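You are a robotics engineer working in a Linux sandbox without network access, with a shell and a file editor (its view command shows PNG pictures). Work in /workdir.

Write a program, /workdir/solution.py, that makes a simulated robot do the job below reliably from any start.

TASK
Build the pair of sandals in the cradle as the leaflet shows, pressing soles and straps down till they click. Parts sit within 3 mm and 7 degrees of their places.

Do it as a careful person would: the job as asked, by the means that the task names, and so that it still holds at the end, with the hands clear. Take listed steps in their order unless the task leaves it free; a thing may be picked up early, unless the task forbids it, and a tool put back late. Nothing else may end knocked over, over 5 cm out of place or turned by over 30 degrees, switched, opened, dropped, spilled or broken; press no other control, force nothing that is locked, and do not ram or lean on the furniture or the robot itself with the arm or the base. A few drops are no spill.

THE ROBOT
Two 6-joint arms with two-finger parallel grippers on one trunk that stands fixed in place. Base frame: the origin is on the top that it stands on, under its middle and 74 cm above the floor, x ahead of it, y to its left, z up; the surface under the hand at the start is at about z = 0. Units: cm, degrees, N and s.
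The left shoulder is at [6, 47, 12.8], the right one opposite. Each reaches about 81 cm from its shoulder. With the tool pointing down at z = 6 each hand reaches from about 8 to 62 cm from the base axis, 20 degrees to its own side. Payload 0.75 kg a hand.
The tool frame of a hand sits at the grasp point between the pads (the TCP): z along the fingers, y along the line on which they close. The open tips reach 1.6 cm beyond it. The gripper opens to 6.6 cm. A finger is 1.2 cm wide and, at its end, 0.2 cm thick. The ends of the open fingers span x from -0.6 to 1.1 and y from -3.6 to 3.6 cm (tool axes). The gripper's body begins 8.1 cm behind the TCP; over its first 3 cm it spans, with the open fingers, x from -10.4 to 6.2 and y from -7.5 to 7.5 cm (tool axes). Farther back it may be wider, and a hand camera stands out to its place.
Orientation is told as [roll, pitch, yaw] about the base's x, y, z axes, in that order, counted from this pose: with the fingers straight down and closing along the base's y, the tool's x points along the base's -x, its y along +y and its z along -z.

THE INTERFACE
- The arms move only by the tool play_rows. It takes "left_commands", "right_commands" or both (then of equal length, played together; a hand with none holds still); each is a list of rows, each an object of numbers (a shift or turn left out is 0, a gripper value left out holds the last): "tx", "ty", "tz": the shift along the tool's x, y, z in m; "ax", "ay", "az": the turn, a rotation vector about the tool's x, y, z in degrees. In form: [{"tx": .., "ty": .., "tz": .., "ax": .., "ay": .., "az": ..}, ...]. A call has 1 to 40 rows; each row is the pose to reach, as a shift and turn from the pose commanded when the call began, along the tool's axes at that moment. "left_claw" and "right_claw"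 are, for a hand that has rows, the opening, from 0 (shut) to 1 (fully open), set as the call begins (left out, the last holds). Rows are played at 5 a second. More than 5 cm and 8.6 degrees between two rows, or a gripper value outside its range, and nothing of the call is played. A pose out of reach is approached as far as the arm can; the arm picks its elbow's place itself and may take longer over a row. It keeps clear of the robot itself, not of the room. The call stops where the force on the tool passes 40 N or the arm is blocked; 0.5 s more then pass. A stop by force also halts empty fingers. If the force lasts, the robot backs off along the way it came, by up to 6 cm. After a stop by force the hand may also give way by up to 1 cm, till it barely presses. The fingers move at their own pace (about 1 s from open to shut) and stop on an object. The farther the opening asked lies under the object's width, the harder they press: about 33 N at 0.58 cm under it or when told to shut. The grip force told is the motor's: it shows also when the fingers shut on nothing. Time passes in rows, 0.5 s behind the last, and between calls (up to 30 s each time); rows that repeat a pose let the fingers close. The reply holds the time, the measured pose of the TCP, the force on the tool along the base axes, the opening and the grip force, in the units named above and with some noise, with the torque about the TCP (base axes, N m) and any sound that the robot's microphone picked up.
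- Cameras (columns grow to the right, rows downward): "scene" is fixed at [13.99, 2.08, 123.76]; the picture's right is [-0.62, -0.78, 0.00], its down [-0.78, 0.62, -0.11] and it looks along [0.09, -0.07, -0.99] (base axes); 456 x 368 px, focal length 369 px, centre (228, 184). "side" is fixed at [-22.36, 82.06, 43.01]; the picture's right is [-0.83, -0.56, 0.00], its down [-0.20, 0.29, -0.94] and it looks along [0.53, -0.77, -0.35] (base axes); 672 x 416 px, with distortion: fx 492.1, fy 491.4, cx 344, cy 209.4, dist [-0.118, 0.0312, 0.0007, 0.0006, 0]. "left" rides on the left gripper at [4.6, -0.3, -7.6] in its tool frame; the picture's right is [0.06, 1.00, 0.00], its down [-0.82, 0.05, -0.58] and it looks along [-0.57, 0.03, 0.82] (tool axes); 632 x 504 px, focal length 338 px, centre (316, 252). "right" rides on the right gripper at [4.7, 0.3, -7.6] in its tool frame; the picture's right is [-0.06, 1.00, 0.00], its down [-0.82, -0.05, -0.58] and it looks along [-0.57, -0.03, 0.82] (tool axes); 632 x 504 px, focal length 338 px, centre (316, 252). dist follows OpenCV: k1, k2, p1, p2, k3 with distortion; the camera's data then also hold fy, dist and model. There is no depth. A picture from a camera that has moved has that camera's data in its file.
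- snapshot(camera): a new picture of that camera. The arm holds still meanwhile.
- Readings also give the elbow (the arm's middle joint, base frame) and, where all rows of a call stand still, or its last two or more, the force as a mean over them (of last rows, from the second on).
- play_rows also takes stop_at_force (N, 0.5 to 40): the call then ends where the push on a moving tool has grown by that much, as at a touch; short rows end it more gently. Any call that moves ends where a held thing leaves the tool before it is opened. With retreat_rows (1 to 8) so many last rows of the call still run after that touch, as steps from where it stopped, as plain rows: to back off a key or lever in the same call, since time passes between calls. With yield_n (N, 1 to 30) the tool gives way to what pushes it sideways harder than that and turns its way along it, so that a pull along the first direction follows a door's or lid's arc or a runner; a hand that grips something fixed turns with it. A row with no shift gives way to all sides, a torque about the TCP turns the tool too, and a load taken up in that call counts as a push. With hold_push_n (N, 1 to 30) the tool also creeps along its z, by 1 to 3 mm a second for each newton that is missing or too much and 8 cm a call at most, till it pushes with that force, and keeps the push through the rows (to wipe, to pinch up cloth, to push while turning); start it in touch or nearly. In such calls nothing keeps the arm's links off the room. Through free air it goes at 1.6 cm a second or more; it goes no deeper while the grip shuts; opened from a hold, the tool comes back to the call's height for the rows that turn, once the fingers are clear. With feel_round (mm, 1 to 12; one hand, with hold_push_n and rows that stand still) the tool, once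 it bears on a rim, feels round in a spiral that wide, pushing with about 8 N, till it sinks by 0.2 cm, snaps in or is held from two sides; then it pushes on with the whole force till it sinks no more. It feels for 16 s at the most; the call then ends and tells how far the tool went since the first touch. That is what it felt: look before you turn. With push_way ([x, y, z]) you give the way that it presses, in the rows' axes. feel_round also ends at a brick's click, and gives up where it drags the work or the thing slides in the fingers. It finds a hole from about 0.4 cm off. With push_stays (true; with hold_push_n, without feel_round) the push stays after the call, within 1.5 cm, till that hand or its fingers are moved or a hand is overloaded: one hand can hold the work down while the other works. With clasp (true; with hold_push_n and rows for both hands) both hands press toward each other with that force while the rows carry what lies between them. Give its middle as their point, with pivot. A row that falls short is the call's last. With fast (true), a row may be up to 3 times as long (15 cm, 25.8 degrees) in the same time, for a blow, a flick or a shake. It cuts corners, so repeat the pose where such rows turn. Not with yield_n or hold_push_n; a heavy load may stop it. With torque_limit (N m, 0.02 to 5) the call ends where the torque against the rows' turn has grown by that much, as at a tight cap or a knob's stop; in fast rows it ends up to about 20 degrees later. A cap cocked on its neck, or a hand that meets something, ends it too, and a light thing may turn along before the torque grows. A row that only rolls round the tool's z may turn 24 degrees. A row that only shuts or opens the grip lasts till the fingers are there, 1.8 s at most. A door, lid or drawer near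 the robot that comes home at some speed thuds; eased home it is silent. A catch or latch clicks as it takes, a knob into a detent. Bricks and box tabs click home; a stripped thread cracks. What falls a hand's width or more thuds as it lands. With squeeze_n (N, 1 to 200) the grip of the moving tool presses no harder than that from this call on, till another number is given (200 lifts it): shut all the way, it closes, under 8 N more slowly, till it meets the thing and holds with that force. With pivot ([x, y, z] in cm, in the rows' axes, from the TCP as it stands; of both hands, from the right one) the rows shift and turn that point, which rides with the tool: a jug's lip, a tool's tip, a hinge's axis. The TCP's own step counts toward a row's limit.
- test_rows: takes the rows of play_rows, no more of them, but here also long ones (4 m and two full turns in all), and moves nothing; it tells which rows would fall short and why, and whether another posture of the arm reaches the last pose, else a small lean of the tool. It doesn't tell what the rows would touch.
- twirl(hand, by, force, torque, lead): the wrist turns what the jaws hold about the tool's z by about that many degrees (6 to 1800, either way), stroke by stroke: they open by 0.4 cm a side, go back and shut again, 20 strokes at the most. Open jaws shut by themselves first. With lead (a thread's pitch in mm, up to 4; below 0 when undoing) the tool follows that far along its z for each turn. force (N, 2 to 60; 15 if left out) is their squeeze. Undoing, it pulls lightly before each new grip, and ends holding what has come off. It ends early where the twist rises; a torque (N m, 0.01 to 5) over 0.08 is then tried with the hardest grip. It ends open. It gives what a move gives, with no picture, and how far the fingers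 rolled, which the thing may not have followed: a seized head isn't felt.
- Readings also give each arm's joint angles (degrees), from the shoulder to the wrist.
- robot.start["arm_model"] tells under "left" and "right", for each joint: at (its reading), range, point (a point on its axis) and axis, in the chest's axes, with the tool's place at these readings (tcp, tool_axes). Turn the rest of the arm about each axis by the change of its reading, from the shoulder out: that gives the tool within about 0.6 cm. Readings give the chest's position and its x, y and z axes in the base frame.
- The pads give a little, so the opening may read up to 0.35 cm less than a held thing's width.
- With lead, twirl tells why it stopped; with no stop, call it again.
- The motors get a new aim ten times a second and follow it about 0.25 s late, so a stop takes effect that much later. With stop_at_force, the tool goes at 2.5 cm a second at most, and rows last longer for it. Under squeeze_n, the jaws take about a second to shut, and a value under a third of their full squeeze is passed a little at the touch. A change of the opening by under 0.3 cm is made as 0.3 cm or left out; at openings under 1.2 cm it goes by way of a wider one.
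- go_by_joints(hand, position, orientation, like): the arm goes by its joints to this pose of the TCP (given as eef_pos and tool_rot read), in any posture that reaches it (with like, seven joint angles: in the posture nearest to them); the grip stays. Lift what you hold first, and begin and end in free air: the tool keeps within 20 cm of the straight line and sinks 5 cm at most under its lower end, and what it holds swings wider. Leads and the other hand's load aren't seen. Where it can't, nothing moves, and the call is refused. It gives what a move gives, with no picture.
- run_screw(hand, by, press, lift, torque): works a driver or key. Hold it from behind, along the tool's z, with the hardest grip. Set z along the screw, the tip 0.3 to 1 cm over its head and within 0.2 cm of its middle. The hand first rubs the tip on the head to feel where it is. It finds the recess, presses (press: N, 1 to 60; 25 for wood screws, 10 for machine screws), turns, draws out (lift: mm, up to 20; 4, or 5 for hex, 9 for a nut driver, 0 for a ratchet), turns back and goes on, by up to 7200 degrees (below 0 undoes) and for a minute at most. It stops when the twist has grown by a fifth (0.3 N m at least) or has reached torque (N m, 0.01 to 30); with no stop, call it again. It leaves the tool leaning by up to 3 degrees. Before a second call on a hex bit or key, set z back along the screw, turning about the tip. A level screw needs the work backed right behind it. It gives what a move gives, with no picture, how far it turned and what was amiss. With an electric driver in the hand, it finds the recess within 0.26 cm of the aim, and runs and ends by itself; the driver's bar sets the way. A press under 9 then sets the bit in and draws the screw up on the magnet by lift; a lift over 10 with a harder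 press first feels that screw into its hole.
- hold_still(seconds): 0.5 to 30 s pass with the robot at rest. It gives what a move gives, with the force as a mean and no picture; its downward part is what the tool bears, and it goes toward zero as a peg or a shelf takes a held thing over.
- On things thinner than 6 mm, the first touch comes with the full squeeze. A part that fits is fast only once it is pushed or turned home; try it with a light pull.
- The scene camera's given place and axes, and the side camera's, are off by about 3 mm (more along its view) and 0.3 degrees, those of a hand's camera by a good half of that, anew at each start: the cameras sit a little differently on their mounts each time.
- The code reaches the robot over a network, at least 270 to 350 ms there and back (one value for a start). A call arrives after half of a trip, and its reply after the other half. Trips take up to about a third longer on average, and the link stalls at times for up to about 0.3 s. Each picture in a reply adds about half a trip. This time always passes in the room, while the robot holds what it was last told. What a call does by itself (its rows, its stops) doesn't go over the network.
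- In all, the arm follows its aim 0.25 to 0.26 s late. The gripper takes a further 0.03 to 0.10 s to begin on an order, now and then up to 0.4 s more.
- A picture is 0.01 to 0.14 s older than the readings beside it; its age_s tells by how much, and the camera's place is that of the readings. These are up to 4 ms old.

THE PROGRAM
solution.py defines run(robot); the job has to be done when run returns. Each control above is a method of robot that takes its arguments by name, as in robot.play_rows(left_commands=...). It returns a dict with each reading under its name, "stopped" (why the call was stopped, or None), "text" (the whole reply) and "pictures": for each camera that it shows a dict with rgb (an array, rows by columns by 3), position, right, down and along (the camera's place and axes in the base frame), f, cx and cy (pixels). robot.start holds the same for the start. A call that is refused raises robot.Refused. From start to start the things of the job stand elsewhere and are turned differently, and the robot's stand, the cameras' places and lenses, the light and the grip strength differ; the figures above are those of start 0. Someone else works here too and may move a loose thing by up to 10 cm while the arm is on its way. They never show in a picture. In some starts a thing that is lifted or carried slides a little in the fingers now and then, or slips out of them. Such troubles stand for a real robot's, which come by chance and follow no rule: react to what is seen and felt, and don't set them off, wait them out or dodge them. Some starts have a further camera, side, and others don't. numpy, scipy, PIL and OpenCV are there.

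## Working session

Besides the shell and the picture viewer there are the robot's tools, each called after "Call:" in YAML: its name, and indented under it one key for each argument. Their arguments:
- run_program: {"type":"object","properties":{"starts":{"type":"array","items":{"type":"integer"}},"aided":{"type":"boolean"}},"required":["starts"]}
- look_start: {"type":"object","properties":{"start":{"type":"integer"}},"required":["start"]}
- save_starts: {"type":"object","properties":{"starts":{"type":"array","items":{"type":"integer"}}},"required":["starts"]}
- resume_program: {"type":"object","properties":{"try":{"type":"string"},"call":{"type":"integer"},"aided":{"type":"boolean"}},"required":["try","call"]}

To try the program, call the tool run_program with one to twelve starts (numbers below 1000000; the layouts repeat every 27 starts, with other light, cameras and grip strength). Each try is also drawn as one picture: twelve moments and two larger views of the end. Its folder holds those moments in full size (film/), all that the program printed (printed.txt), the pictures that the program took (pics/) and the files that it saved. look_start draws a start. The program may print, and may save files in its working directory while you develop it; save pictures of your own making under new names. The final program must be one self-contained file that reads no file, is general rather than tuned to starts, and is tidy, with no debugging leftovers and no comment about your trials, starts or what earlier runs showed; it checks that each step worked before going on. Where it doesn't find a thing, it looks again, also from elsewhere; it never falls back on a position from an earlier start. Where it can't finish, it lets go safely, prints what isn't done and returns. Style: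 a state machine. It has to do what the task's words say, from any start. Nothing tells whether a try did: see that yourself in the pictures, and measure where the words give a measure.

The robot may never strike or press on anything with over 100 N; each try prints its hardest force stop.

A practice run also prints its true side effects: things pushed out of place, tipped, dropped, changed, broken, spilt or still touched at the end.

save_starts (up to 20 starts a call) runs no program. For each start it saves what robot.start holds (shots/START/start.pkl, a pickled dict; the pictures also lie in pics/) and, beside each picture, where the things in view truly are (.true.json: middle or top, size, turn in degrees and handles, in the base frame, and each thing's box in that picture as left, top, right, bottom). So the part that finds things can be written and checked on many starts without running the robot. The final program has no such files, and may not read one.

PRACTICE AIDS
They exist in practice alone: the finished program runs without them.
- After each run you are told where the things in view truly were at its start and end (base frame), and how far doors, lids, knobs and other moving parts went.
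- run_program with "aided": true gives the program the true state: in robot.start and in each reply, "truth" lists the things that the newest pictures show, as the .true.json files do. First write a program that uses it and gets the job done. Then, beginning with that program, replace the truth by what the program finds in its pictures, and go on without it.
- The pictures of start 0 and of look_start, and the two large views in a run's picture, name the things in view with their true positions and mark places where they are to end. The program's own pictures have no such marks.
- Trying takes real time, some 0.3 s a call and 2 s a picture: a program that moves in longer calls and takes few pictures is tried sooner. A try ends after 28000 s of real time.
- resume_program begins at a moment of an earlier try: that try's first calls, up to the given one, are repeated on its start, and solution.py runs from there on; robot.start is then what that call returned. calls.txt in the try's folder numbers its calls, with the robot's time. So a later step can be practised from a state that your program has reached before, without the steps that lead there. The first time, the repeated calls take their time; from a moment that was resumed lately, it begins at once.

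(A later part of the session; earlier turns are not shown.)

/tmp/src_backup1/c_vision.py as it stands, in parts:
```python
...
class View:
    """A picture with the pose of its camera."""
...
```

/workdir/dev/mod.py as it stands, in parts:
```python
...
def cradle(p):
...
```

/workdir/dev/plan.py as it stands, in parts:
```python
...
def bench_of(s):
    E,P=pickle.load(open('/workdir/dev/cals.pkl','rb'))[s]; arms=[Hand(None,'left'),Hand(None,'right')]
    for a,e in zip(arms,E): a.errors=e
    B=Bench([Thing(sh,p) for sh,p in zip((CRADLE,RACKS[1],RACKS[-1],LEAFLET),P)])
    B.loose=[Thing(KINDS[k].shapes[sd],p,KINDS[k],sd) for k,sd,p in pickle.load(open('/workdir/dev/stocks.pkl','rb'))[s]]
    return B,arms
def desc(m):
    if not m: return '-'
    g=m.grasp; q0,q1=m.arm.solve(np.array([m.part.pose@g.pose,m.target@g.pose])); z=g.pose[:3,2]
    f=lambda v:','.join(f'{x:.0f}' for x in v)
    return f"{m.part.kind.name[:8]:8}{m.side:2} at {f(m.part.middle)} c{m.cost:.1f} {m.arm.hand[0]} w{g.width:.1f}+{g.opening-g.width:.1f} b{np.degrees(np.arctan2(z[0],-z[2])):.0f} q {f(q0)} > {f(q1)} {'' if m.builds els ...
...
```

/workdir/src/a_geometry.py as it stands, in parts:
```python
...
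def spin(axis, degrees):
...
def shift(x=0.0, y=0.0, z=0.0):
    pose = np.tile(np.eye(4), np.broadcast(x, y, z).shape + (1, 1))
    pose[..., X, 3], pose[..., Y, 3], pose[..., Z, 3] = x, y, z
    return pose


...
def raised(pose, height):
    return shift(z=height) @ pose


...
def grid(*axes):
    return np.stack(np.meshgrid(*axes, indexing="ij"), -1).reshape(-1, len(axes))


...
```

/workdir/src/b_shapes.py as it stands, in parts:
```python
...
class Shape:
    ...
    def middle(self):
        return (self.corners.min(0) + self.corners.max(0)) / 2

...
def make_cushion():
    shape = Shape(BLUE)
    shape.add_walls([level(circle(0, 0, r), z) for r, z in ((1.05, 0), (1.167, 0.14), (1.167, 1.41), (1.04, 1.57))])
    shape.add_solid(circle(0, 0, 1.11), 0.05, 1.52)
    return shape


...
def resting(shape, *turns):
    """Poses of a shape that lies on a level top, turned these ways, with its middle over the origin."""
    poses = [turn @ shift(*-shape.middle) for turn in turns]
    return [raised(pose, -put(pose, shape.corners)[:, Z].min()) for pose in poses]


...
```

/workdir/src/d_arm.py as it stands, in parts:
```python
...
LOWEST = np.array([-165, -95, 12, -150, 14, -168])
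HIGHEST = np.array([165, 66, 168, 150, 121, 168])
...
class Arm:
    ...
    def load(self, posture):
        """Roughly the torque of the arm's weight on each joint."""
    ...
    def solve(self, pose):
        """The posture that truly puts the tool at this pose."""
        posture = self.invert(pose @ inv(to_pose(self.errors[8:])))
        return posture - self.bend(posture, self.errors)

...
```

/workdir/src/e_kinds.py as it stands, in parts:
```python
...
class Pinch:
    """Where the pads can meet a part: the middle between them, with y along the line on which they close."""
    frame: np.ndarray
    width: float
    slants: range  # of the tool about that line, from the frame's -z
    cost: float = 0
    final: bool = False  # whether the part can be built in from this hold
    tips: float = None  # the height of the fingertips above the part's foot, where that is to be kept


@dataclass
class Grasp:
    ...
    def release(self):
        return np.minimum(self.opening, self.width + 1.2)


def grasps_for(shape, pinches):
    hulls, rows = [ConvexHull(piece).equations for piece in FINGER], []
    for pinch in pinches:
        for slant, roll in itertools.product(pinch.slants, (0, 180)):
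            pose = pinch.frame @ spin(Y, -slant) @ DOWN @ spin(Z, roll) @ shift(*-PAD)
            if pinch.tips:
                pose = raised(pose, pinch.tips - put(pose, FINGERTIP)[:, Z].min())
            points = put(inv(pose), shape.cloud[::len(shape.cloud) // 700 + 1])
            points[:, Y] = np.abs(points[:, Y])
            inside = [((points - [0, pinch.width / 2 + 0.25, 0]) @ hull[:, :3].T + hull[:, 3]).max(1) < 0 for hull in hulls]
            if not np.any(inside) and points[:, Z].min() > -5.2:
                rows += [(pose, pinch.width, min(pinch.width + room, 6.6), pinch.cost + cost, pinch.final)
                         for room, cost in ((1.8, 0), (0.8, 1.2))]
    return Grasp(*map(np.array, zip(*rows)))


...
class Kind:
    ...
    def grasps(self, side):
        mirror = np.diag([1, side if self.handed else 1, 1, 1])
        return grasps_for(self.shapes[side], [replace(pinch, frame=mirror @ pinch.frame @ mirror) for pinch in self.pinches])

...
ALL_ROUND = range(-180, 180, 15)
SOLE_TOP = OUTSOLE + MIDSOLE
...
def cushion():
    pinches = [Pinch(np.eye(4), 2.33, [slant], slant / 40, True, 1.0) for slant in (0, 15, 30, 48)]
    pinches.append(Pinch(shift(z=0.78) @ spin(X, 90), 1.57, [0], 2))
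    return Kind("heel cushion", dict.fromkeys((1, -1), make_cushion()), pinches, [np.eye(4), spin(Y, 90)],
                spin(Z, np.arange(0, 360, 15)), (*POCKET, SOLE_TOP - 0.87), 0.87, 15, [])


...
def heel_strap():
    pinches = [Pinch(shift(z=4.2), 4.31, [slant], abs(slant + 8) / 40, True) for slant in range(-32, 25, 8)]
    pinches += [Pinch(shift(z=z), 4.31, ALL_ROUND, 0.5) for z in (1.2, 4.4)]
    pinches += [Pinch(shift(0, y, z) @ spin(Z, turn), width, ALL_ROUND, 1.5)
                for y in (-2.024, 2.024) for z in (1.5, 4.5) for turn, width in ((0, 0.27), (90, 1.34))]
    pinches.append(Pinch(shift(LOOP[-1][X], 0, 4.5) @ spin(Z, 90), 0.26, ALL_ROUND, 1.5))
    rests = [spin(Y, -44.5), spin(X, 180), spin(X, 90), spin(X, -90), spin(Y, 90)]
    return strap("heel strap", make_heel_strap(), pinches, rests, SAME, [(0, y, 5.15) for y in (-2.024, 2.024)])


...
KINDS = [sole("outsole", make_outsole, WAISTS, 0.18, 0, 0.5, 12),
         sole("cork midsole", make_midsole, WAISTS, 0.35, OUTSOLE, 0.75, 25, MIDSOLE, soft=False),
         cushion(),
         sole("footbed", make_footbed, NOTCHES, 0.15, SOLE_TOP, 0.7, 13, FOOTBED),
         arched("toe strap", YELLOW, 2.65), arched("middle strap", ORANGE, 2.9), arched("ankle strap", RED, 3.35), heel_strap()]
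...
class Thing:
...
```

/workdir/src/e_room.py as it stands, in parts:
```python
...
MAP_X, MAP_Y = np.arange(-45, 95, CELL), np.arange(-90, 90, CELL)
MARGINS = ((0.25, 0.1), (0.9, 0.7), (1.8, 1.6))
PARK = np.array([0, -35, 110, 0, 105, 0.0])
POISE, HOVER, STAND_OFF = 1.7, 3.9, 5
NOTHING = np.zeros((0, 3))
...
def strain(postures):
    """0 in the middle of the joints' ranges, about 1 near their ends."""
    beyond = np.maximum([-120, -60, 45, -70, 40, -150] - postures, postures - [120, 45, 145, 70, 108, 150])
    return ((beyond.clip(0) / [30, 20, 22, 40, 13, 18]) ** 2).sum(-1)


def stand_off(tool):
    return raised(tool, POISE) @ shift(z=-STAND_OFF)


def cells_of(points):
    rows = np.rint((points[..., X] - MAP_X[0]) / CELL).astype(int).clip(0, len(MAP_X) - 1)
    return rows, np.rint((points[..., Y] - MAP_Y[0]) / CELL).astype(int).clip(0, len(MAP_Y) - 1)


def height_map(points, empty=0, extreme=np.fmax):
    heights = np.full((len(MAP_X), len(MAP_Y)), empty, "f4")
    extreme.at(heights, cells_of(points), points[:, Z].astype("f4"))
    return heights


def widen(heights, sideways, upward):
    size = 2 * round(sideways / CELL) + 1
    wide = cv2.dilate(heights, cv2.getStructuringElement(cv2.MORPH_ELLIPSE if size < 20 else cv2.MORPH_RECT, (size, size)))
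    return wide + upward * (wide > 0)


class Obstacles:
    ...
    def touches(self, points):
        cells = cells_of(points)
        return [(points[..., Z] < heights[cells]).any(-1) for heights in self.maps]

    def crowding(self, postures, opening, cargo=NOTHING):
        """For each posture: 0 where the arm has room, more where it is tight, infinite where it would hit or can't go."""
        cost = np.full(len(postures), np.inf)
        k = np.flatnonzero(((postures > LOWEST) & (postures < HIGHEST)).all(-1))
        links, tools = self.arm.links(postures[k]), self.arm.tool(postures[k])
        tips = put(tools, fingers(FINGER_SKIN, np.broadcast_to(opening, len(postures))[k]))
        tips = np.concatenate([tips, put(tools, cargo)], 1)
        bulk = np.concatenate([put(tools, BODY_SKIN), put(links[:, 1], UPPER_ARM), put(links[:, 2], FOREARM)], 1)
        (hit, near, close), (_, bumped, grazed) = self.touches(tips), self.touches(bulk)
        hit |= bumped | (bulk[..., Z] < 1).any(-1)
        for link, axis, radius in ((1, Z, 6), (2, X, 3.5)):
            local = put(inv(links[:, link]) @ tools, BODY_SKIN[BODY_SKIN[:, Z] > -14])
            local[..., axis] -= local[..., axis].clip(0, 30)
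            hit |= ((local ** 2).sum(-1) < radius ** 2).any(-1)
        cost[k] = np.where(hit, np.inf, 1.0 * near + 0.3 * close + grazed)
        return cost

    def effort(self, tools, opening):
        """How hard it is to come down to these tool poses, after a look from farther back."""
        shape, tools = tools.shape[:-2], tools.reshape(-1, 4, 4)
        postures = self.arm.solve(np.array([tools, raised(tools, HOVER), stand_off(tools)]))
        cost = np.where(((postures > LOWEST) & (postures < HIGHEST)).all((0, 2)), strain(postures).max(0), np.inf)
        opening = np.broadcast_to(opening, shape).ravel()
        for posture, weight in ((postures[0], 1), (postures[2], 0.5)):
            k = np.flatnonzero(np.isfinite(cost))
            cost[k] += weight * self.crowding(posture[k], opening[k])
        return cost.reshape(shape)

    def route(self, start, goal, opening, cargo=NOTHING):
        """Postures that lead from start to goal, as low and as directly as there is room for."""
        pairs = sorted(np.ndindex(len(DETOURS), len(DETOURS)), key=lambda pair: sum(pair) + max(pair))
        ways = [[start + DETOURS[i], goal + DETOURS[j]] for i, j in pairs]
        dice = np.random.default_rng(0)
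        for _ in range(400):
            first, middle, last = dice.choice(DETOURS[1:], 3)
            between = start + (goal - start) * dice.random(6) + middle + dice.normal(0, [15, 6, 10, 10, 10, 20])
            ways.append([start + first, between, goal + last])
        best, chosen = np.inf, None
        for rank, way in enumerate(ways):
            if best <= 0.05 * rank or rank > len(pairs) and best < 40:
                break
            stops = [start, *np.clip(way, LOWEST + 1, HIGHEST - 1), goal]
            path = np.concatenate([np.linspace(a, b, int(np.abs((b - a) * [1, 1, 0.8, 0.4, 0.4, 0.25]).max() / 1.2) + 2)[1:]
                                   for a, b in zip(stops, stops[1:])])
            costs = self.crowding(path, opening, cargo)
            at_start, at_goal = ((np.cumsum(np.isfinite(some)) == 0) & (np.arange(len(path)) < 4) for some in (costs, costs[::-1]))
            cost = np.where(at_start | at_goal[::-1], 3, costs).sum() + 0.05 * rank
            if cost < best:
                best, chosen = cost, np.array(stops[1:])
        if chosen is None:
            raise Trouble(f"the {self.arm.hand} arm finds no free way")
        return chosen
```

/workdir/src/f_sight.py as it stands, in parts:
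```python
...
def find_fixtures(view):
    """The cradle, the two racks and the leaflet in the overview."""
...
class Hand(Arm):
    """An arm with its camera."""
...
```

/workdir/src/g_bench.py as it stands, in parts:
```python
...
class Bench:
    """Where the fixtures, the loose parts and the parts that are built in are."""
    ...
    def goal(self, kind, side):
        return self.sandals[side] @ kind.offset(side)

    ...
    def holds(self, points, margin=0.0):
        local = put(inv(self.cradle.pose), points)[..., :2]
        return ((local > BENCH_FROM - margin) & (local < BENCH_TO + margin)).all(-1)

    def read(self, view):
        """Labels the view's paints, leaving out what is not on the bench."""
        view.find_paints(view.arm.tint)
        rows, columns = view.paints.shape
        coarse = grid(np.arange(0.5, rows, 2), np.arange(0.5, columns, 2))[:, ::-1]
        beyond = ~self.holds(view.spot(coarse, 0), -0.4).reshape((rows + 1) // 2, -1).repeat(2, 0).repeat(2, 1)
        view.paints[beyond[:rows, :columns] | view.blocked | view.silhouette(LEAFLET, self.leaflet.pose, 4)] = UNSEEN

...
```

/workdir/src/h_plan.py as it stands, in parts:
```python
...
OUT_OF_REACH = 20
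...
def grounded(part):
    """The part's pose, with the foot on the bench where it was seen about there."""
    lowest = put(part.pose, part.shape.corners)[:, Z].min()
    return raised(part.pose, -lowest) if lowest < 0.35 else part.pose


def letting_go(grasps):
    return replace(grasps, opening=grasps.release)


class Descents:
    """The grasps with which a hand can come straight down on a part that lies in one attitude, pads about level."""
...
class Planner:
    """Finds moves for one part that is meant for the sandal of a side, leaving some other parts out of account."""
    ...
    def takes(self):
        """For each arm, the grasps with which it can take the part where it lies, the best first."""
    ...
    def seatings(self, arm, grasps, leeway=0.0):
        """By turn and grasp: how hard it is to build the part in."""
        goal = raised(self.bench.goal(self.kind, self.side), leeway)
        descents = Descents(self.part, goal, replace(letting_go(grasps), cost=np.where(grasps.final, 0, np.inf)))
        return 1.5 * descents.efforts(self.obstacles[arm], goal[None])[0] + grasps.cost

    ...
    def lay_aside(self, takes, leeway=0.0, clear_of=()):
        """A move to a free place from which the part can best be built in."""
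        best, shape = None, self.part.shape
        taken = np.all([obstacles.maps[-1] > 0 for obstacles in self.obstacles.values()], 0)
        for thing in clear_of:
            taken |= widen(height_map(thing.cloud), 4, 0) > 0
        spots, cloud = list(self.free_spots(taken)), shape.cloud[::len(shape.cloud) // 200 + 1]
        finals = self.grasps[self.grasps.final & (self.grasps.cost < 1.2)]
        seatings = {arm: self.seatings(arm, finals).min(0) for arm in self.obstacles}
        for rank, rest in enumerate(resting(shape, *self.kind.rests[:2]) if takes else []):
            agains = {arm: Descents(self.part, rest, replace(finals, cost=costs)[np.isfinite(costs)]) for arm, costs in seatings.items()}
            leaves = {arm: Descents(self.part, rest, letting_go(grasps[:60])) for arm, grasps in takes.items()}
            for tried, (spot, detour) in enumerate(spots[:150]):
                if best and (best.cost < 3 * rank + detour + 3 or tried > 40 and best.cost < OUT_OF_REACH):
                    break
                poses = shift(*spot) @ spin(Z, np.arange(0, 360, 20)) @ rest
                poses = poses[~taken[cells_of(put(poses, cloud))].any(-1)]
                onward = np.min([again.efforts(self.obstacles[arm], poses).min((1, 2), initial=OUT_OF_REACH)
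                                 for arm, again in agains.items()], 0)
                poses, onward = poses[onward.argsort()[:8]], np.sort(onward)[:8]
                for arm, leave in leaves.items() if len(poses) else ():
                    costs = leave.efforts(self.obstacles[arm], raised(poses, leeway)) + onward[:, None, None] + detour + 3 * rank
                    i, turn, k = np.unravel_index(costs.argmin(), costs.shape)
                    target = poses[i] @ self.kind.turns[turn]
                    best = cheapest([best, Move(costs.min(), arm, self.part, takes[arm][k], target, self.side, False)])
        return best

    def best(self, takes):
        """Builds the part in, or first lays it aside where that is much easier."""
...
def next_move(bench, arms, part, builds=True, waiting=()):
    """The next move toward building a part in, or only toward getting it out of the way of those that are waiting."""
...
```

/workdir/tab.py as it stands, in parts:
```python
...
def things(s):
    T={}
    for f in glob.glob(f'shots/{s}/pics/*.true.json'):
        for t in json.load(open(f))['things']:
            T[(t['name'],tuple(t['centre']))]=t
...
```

```bash
cd /workdir && python3 - <<'E'
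def sub(path, old, new, count=1):
    s=open(path).read(); assert old in s, (path, old); open(path,'w').write(s.replace(old,new,count))
sub('src/e_kinds.py','''where that is to be kept
''','''where that is to be kept
    skews: tuple = (0,)  # of the tool against that line; the part turns by as much when the pads close
''')
sub('src/e_kinds.py','''    final: bool

    def __getitem__''','''    final: bool
    skew: float

    def __getitem__''')
sub('src/e_kinds.py','''        return np.minimum(self.opening, self.width + 1.2)
''','''        return np.minimum(self.opening, self.width + 1.2)

    @property
    def closed(self):
        """The grasp once the part has settled between the pads."""
        return replace(self, pose=self.pose @ shift(*PAD) @ spin(X, -self.skew) @ shift(*-PAD), skew=0 * self.skew)
''')
sub('src/e_kinds.py','''        for slant, roll in itertools.product(pinch.slants, (0, 180)):
            pose = pinch.frame @ spin(Y, -slant) @ DOWN @ spin(Z, roll) @ shift(*-PAD)
''','''        for slant, roll, skew in itertools.product(pinch.slants, (0, 180), pinch.skews):
            pose = pinch.frame @ spin(Y, -slant) @ DOWN @ spin(Z, roll) @ spin(X, skew) @ shift(*-PAD)
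''')
sub('src/e_kinds.py','''            inside = [((points - [0, pinch.width / 2 + 0.25, 0])''','''            inside = [((points - [0, pinch.width / 2 + 0.25 + abs(skew) / 50, 0])''')
sub('src/e_kinds.py','pinch.cost + cost, pinch.final)','pinch.cost + cost + abs(skew) / 10, pinch.final, skew)')
sub('src/e_kinds.py','''    pinches += [Pinch(shift(0, y, z) @ spin(Z, turn), width, ALL_ROUND, 1.5)
                for y in (-2.024, 2.024) for z in (1.5, 4.5) for turn, width in ((0, 0.27), (90, 1.34))]
''','''    for y, z in grid([-2.024, 2.024], [1.5, 4.5]):
        pinches += [Pinch(shift(0, y, z), 0.27, ALL_ROUND, 1.5, skews=(0, -12, 12, -24, 24) if z > 4 else (0,)),
                    Pinch(shift(0, y, z) @ spin(Z, 90), 1.34, ALL_ROUND, 1.5)]
''')
sub('src/h_plan.py','return replace(grasps, opening=grasps.release)','return replace(grasps.closed, opening=grasps.release)')
sub('src/e_room.py','MARGINS = ((0.25, 0.1), (0.9, 0.7), (1.8, 1.6))','MARGINS = ((0, -0.3), (0.25, 0.1), (0.9, 0.7), (1.8, 1.6))  # sideways and upward\nBRUSHING = 7')
sub('src/e_room.py','''        (hit, near, close), (_, bumped, grazed) = self.touches(tips), self.touches(bulk)''','''        (hit, brushed, near, close), (_, _, bumped, grazed) = self.touches(tips), self.touches(bulk)''')
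sub('src/e_room.py','1.0 * near + 0.3 * close + grazed','BRUSHING * brushed + near + 0.3 * close + grazed')
sub('src/e_room.py','''            at_start, at_goal = ((np.cumsum(np.isfinite(some)) == 0) & (np.arange(len(path)) < 4) for some in (costs, costs[::-1]))
            cost = np.where(at_start | at_goal[::-1], 3, costs).sum() + 0.05 * rank''','''            at_start, at_goal = ((np.cumsum(some < BRUSHING) == 0) & (np.arange(len(path)) < 4) for some in (costs, costs[::-1]))
            cost = np.where(at_start | at_goal[::-1], 3, np.where(costs < BRUSHING, costs, np.inf)).sum() + 0.05 * rank''')
E
time python3 dev/plan.py [3,1,8,12,14,15,16,23] | grep -v "c[0-4]\.. .*ASIDE"
cat > dev/reach.py <<'E'
import sys,os; sys.path.insert(0,'/workdir/dev'); sys.path.insert(0,'/workdir'); os.chdir('/workdir')
from plan import *
from tab import things
rng=np.random.default_rng(int(sys.argv[1])); jit=float(sys.argv[2])
arms=[Hand(None,'left'),Hand(None,'right')]; n=0
for s in range(27):
    st=pickle.load(open(f'shots/{s}/start.pkl','rb')); B=Bench(find_fixtures(View(st['pictures']['scene']))); B.loose=[]
    for t in things(s):
        kind=next((k for k in KINDS if t['name'].endswith(k.name)),None)
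        if not kind: continue
        side=-1 if t['name'].startswith('right') else 1
        c=np.array(t['centre'][:2])+jit*rng.random()**.5*np.array([np.cos(a:=rng.random()*6.3),np.sin(a)])
        yaw=t['yaw'] if kind.handed else rng.random()*360
        part=Thing(kind.shapes[side],shift(*c)@spin(Z,yaw)@resting(kind.shapes[side],kind.rests[0])[0],kind,side)
        if (height_map(np.concatenate([x.cloud for x in B.things]))[cells_of(part.cloud)]>0).any() or (widen(B.room,1,0)[cells_of(part.cloud)]>0).any() or not B.holds(part.cloud,-1).all(): continue
        B.loose=[part]; m=next_move(B,arms,part); n+=1
        if not m or m.cost>9: print(s,kind.name,part.middle,'wall',B.cradle.pose[1,3].round()-60.7,round(yaw),desc(m))
        B.loose=[]
print(n)
E
time python3 dev/reach.py 0 0
```

```text
start 3
   outsole -1 at 46,-6,1 c11.7 r w5.0+0.8 b-14 q 42,47,58,14,67,129 > 52,32,83,13,74,49  1.7
  moves 19 4
start 1
   heel str-1 at 44,-59,1 c6.4 r w0.3+1.8 b-75 q -5,6,126,-44,27,53 > 51,28,93,-24,82,123 ASIDE 34,-24,1 2.1
  moves 22 5
start 8
   heel str-1 at 21,-53,1 c5.6 r w0.3+1.8 b-30 q 9,-23,153,-21,56,-100 > 67,9,117,-19,61,-95 ASIDE 25,-21,1 1.4
  moves 22 4
start 12
  moves 20 2
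start 14
  moves 20 2
start 15
  moves 20 2
start 16
   heel cus 1 at 19,48,1 c30.0 l w1.6+0.8 b90 q -28,8,143,19,72,15 > -75,26,109,10,89,12 ASIDE 16,24,1 87.8
  moves 23 91
start 23
  moves 21 3
0 ankle strap [56. 39.  1.] wall -68.7 329 ankle st 1 at 56,39,1 c22.1 l w4.6+1.8 b105 q -6,27,94,-9,46,31 > -15,25,97,5,43,-18 ASIDE 55,36,1
396
real	1m54.071s
user	1m48.890s
sys	0m4.120s

real	1m8.278s
user	1m13.671s
sys	0m0.832s
```

```bash
cd /workdir && cat > /tmp/d1.py <<'E'
import sys; sys.path.insert(0,'/workdir/dev')
from plan import *
np.set_printoptions(precision=1)
B,arms=bench_of(16); part=min(B.of(KINDS[2],B.loose),key=lambda t:norm(t.middle[:2]-(19,48))); print(part.pose[:3],part.middle)
P=Planner(B,arms,part,1); D=Descents(part,grounded(part),P.grasps); print(D.k,D.turn,P.grasps.final, [(g.cost,g.final) for g in P.takes().values()])
arms=[Hand(None,'left'),Hand(None,'right')]
for s in (0,1,8):
  st=pickle.load(open(f'shots/{s}/start.pkl','rb')); B=Bench(find_fixtures(View(st['pictures']['scene']))); print(s,B.cradle.pose[:2,3])
  for kind in KINDS:
    out=''
    for side in (1,-1):
        part=Thing(kind.shapes[side],shift(50,0,50),kind,side); P=Planner(B,arms,part,side,[part]); g=P.grasps[P.grasps.final]
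        for a in arms:
            c=P.seatings(a,g).min(0); sl=np.degrees(np.arctan2(g.pose[:,0,2],-g.pose[:,2,2])).round()
            out+=f' | {side}{a.hand[0]} '+' '.join(f'{x:.0f}:{c[sl==x].min():.1f}' for x in np.unique(sl) if np.isfinite(c[sl==x].min()) and (kind.paint in STRAP_PAINTS or c[sl==x].min()==c.min()))
        B.built.append(Thing(part.shape,B.goal(kind,side),kind,side))
    print(kind.name[:6],out)
E
python3 /tmp/d1.py
```

```text
[[ 0.  -0.6  0.8 18.3]
 [-0.   0.8  0.6 47.2]
 [-1.  -0.  -0.   0.6]] [19.  47.6  0.6]
[ 8  9 10 11 12 13 14 15  8  9 10 11 12 13 14 15  8 10 12 14 16 17 18 19 16 17 18 19 16 17 18 19 16 17 18 19 16 17 18 19 16 17 18 19 16 17 18 19 16 17 18 19  8 10 12 14 16 17 18 19  8  9 10 11 12 13 14 15] [ 0  0  0  0  0  0  0  0  1  1  1  1  1  1  1  1  2  2  2  2 14 14 14 14 15 15 15 15 16 16 16 16 17 17 17 17 18 18 18 18 19 19 19 19 20 20 20 20 21 21 21 21 22 22 22 22 22 22 22 22 23 23 23 23 23 23 23 23] [ True  True  True  True  True  True  True  True  True  True  True  True  True  True  True  True False False False False] [(array([ 5.5,  6.1, 11.3, 11.9]), array([False, False, False, False]))]
0 [26.8 -8. ]
outsol  | 1l 0:2.0 | 1r 0:2.0 | -1l  | -1r 0:2.0
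cork m  | 1l 0:2.0 | 1r 0:2.0 | -1l  | -1r 0:2.0
heel c  | 1l 0:2.0 | 1r 0:2.0 | -1l 30:2.7 | -1r 0:2.0
footbe  | 1l 0:2.0 | 1r 0:2.0 | -1l  | -1r 0:2.0
toe st  | 1l 0:2.3 12:2.0 24:2.0 35:2.2 42:2.0 48:2.0 54:3.4 | 1r 0:2.0 12:2.0 24:2.0 35:2.2 42:2.0 48:2.0 54:3.4 | -1l  | -1r 0:2.0 12:2.0 24:2.0 35:2.2 42:2.0 48:2.0 54:3.5
middle  | 1l 0:2.0 12:2.0 24:2.0 35:2.2 42:2.0 48:2.0 | 1r 0:2.0 12:2.0 24:2.0 35:2.2 42:2.0 48:2.0 | -1l  | -1r 0:2.0 12:2.0 24:2.0 35:2.2 42:2.0 48:2.0 54:2.0
ankle   | 1l 0:0.4 12:0.4 24:0.4 35:0.8 | 1r 0:0.4 12:0.4 24:0.4 35:0.8 42:1.2 | -1l  | -1r 0:0.4 12:0.4 24:0.4 35:0.8 42:0.4 48:0.4 54:0.4 61:0.8 68:1.5
heel s  | 1l -24:1.6 -16:0.7 -8:0.4 0:0.6 8:0.8 16:0.6 24:0.8 | 1r -32:2.6 -24:0.8 -16:0.6 -8:0.4 0:0.6 8:0.8 16:0.6 24:0.8 | -1l  | -1r -32:2.6 -24:0.8 -16:0.6 -8:0.4 0:0.6 8:0.8 16:0.6 24:0.8
1 [32.4 -3.2]
outsol  | 1l 0:2.0 | 1r 0:2.0 | -1l 28:2.9 | -1r 0:2.0
cork m  | 1l 0:2.0 | 1r 0:2.0 | -1l 28:3.0 | -1r 0:2.0
heel c  | 1l 0:2.0 | 1r 0:2.0 | -1l 15:2.3 | -1r 0:2.0
footbe  | 1l 0:2.0 | 1r 0:2.0 | -1l 28:3.1 | -1r 0:2.0
toe st  | 1l 0:2.0 12:2.0 24:2.0 35:2.2 42:2.0 48:2.0 54:3.4 | 1r 12:2.1 24:2.0 35:2.2 42:2.0 48:2.0 54:3.4 | -1l 35:4.8 42:2.8 48:2.4 54:3.9 | -1r 0:2.0 12:2.0 24:2.0 35:2.2 42:2.0 48:2.0 54:3.5
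middle  | 1l 0:2.0 12:2.0 24:2.0 35:2.2 42:2.0 48:2.0 54:2.0 | 1r 0:5.3 12:2.0 24:2.0 35:2.2 42:2.0 48:2.0 54:2.0 | -1l 35:3.5 42:2.4 48:2.3 54:2.3 | -1r 0:2.0 12:2.0 24:2.0 35:2.2 42:2.0 48:2.0 54:2.0
ankle   | 1l 0:0.4 12:0.4 24:0.4 35:0.8 42:0.4 48:0.4 54:0.4 | 1r 0:0.9 12:0.4 24:0.4 35:0.8 42:0.4 48:0.4 54:0.4 | -1l 35:1.3 42:0.7 48:0.7 54:0.7 61:1.8 | -1r 0:0.4 12:0.4 24:0.4 35:0.8 42:0.4 48:0.4 54:0.4 61:0.8 68:2.3
heel s  | 1l -32:5.0 -24:1.0 -16:0.6 -8:0.4 0:0.6 8:0.4 16:0.6 24:0.8 | 1r -8:1.3 0:0.7 8:0.4 16:0.6 24:0.8 | -1l 24:2.7 | -1r -32:1.1 -24:0.9 -16:0.6 -8:0.4 0:0.6 8:0.4 16:0.6 24:0.8
8 [27.2  1.2]
outsol  | 1l 0:2.0 | 1r 14:2.1 | -1l 0:2.0 | -1r 0:2.0
cork m  | 1l 0:2.0 | 1r 14:2.1 | -1l 0:2.0 | -1r 0:2.0
heel c  | 1l 0:2.0 | 1r 0:2.1 | -1l 0:2.0 | -1r 0:2.0
footbe  | 1l 0:2.0 | 1r 14:2.1 | -1l 0:2.0 | -1r 0:2.0
toe st  | 1l 0:2.0 12:2.0 24:2.0 35:2.2 42:2.0 48:2.0 54:3.4 | 1r 24:2.0 35:2.3 42:2.0 48:2.0 54:3.5 | -1l 12:2.0 24:2.0 35:2.2 42:2.0 48:2.0 54:3.4 | -1r 0:2.0 12:2.0 24:2.0 35:2.2 42:2.0 48:2.0 54:3.4
middle  | 1l 0:2.0 12:2.0 24:2.0 35:2.2 42:2.0 48:2.0 54:4.2 | 1r 12:3.4 24:2.0 35:2.3 42:2.0 48:2.0 | -1l 0:3.2 12:2.0 24:2.0 35:2.2 42:2.0 48:2.0 | -1r 0:2.0 12:2.0 24:2.0 35:2.2 42:2.0 48:2.0 54:4.2
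ankle   | 1l 0:0.4 12:0.4 24:0.4 35:0.8 42:0.4 48:2.9 | 1r 12:1.0 24:0.5 35:0.8 42:1.2 | -1l 0:0.7 12:0.4 24:0.4 35:0.8 42:1.2 | -1r 0:0.4 12:0.4 24:0.4 35:0.8 42:0.4
heel s  | 1l -32:2.6 -24:0.9 -16:0.6 -8:0.4 0:0.6 8:0.8 16:0.6 24:0.8 | 1r 8:1.4 16:0.7 24:0.8 | -1l -8:1.0 0:0.7 8:0.8 16:0.6 24:0.8 | -1r -32:2.6 -24:0.8 -16:0.6 -8:0.4 0:0.6 8:0.8 16:0.6 24:0.8
```

```bash
cd /workdir && python3 - <<'E'
def sub(path, old, new, count=1):
    s=open(path).read(); assert old in s, (path, old); open(path,'w').write(s.replace(old,new,count))
sub('src/e_kinds.py','''    return Kind("heel cushion", dict.fromkeys((1, -1), make_cushion()), pinches, [np.eye(4), spin(Y, 90)],
                spin(Z, np.arange(0, 360, 15)), (*POCKET, SOLE_TOP - 0.87), 0.87, 15, [])''','''    turns = spin(Z, np.arange(0, 360, 24))
    return Kind("heel cushion", dict.fromkeys((1, -1), make_cushion()), pinches, [np.eye(4), spin(Y, 90)],
                np.r_[turns, turns @ shift(z=1.57) @ DOWN], (*POCKET, SOLE_TOP - 0.87), 0.87, 15, [])''')
s=open('src/e_room.py').read()
a=s.index('    def effort('); b=s.index('    def route(')
s=s[:a]+'''    def effort(self, tools, opening):
        """How hard it is to come down to these tool poses, if need be without a look from farther back."""
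        shape, tools = tools.shape[:-2], tools.reshape(-1, 4, 4)
        postures = self.arm.solve(np.array([tools, raised(tools, HOVER), stand_off(tools)]))
        cost = np.where(((postures > LOWEST) & (postures < HIGHEST))[:2].all((0, 2)), strain(postures[:2]).max(0), np.inf)
        opening = np.broadcast_to(opening, shape).ravel()
        for posture, most in ((postures[0], np.inf), (postures[2], 0.7)):
            k = np.flatnonzero(np.isfinite(cost))
            cost[k] += np.minimum(self.crowding(posture[k], opening[k]), most)
        return cost.reshape(shape)

    def vantage(self, tool, opening):
        """The posture for a look at what lies between the fingers in this pose."""
        postures = self.arm.solve(np.array([stand_off(tool), stand_off(tool, 2.5), raised(tool, HOVER)]))
        return postures[np.argmin(self.crowding(postures, opening) + strain(np.nan_to_num(postures)) / 2 + [0, 1, 2])]

'''+s[b:]
s=s.replace('''def stand_off(tool):
    return raised(tool, POISE) @ shift(z=-STAND_OFF)''','''def stand_off(tool, distance=5):
    return raised(tool, POISE) @ shift(z=-distance)''').replace('POISE, HOVER, STAND_OFF = 1.7, 3.9, 5','POISE, HOVER = 1.7, 3.9')
open('src/e_room.py','w').write(s)
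sub('src/h_plan.py','enumerate(spots[:150])','enumerate(spots[:30] + spots[30::4])')
sub('src/h_plan.py','tried > 40 and best.cost < OUT_OF_REACH','tried > 30 and best.cost < 10')
E
time python3 dev/plan.py [3,5,1,8,12,14,15,16,23] | grep -v "c[0-4]\.. .*ASIDE"; time python3 dev/reach.py 1 10
```

```text
start 3
   outsole -1 at 46,-6,1 c11.7 r w5.0+0.8 b-14 q 42,47,58,14,67,129 > 52,32,83,13,74,49  2.0
  moves 19 4
start 5
  moves 21 2
start 1
   heel str-1 at 44,-59,1 c6.4 r w0.3+1.8 b-75 q -5,6,126,-44,27,53 > 51,28,93,-24,82,123 ASIDE 34,-24,1 1.6
  moves 22 5
start 8
   heel str-1 at 21,-53,1 c5.6 r w0.3+1.8 b-30 q 9,-23,153,-21,56,-100 > 67,9,117,-19,61,-95 ASIDE 25,-21,1 1.2
  moves 22 4
start 12
  moves 19 2
start 14
  moves 20 2
start 15
  moves 18 2
start 16
   heel cus 1 at 19,48,1 c30.5 l w1.6+0.8 b90 q -27,4,145,19,71,-163 > -64,-7,142,-4,40,30 ASIDE 16,24,1 30.9
  moves 23 33
start 23
  moves 21 2
3 outsole [47. -0.  1.] wall -62.7 -89 outsole -1 at 47,-0,1 c12.2 r w5.0+0.8 b-28 q 44,52,52,24,59,123 > 48,41,70,21,88,44 
284
real	0m59.033s
user	0m58.024s
sys	0m0.505s

real	0m44.132s
user	0m49.902s
sys	0m0.786s
```

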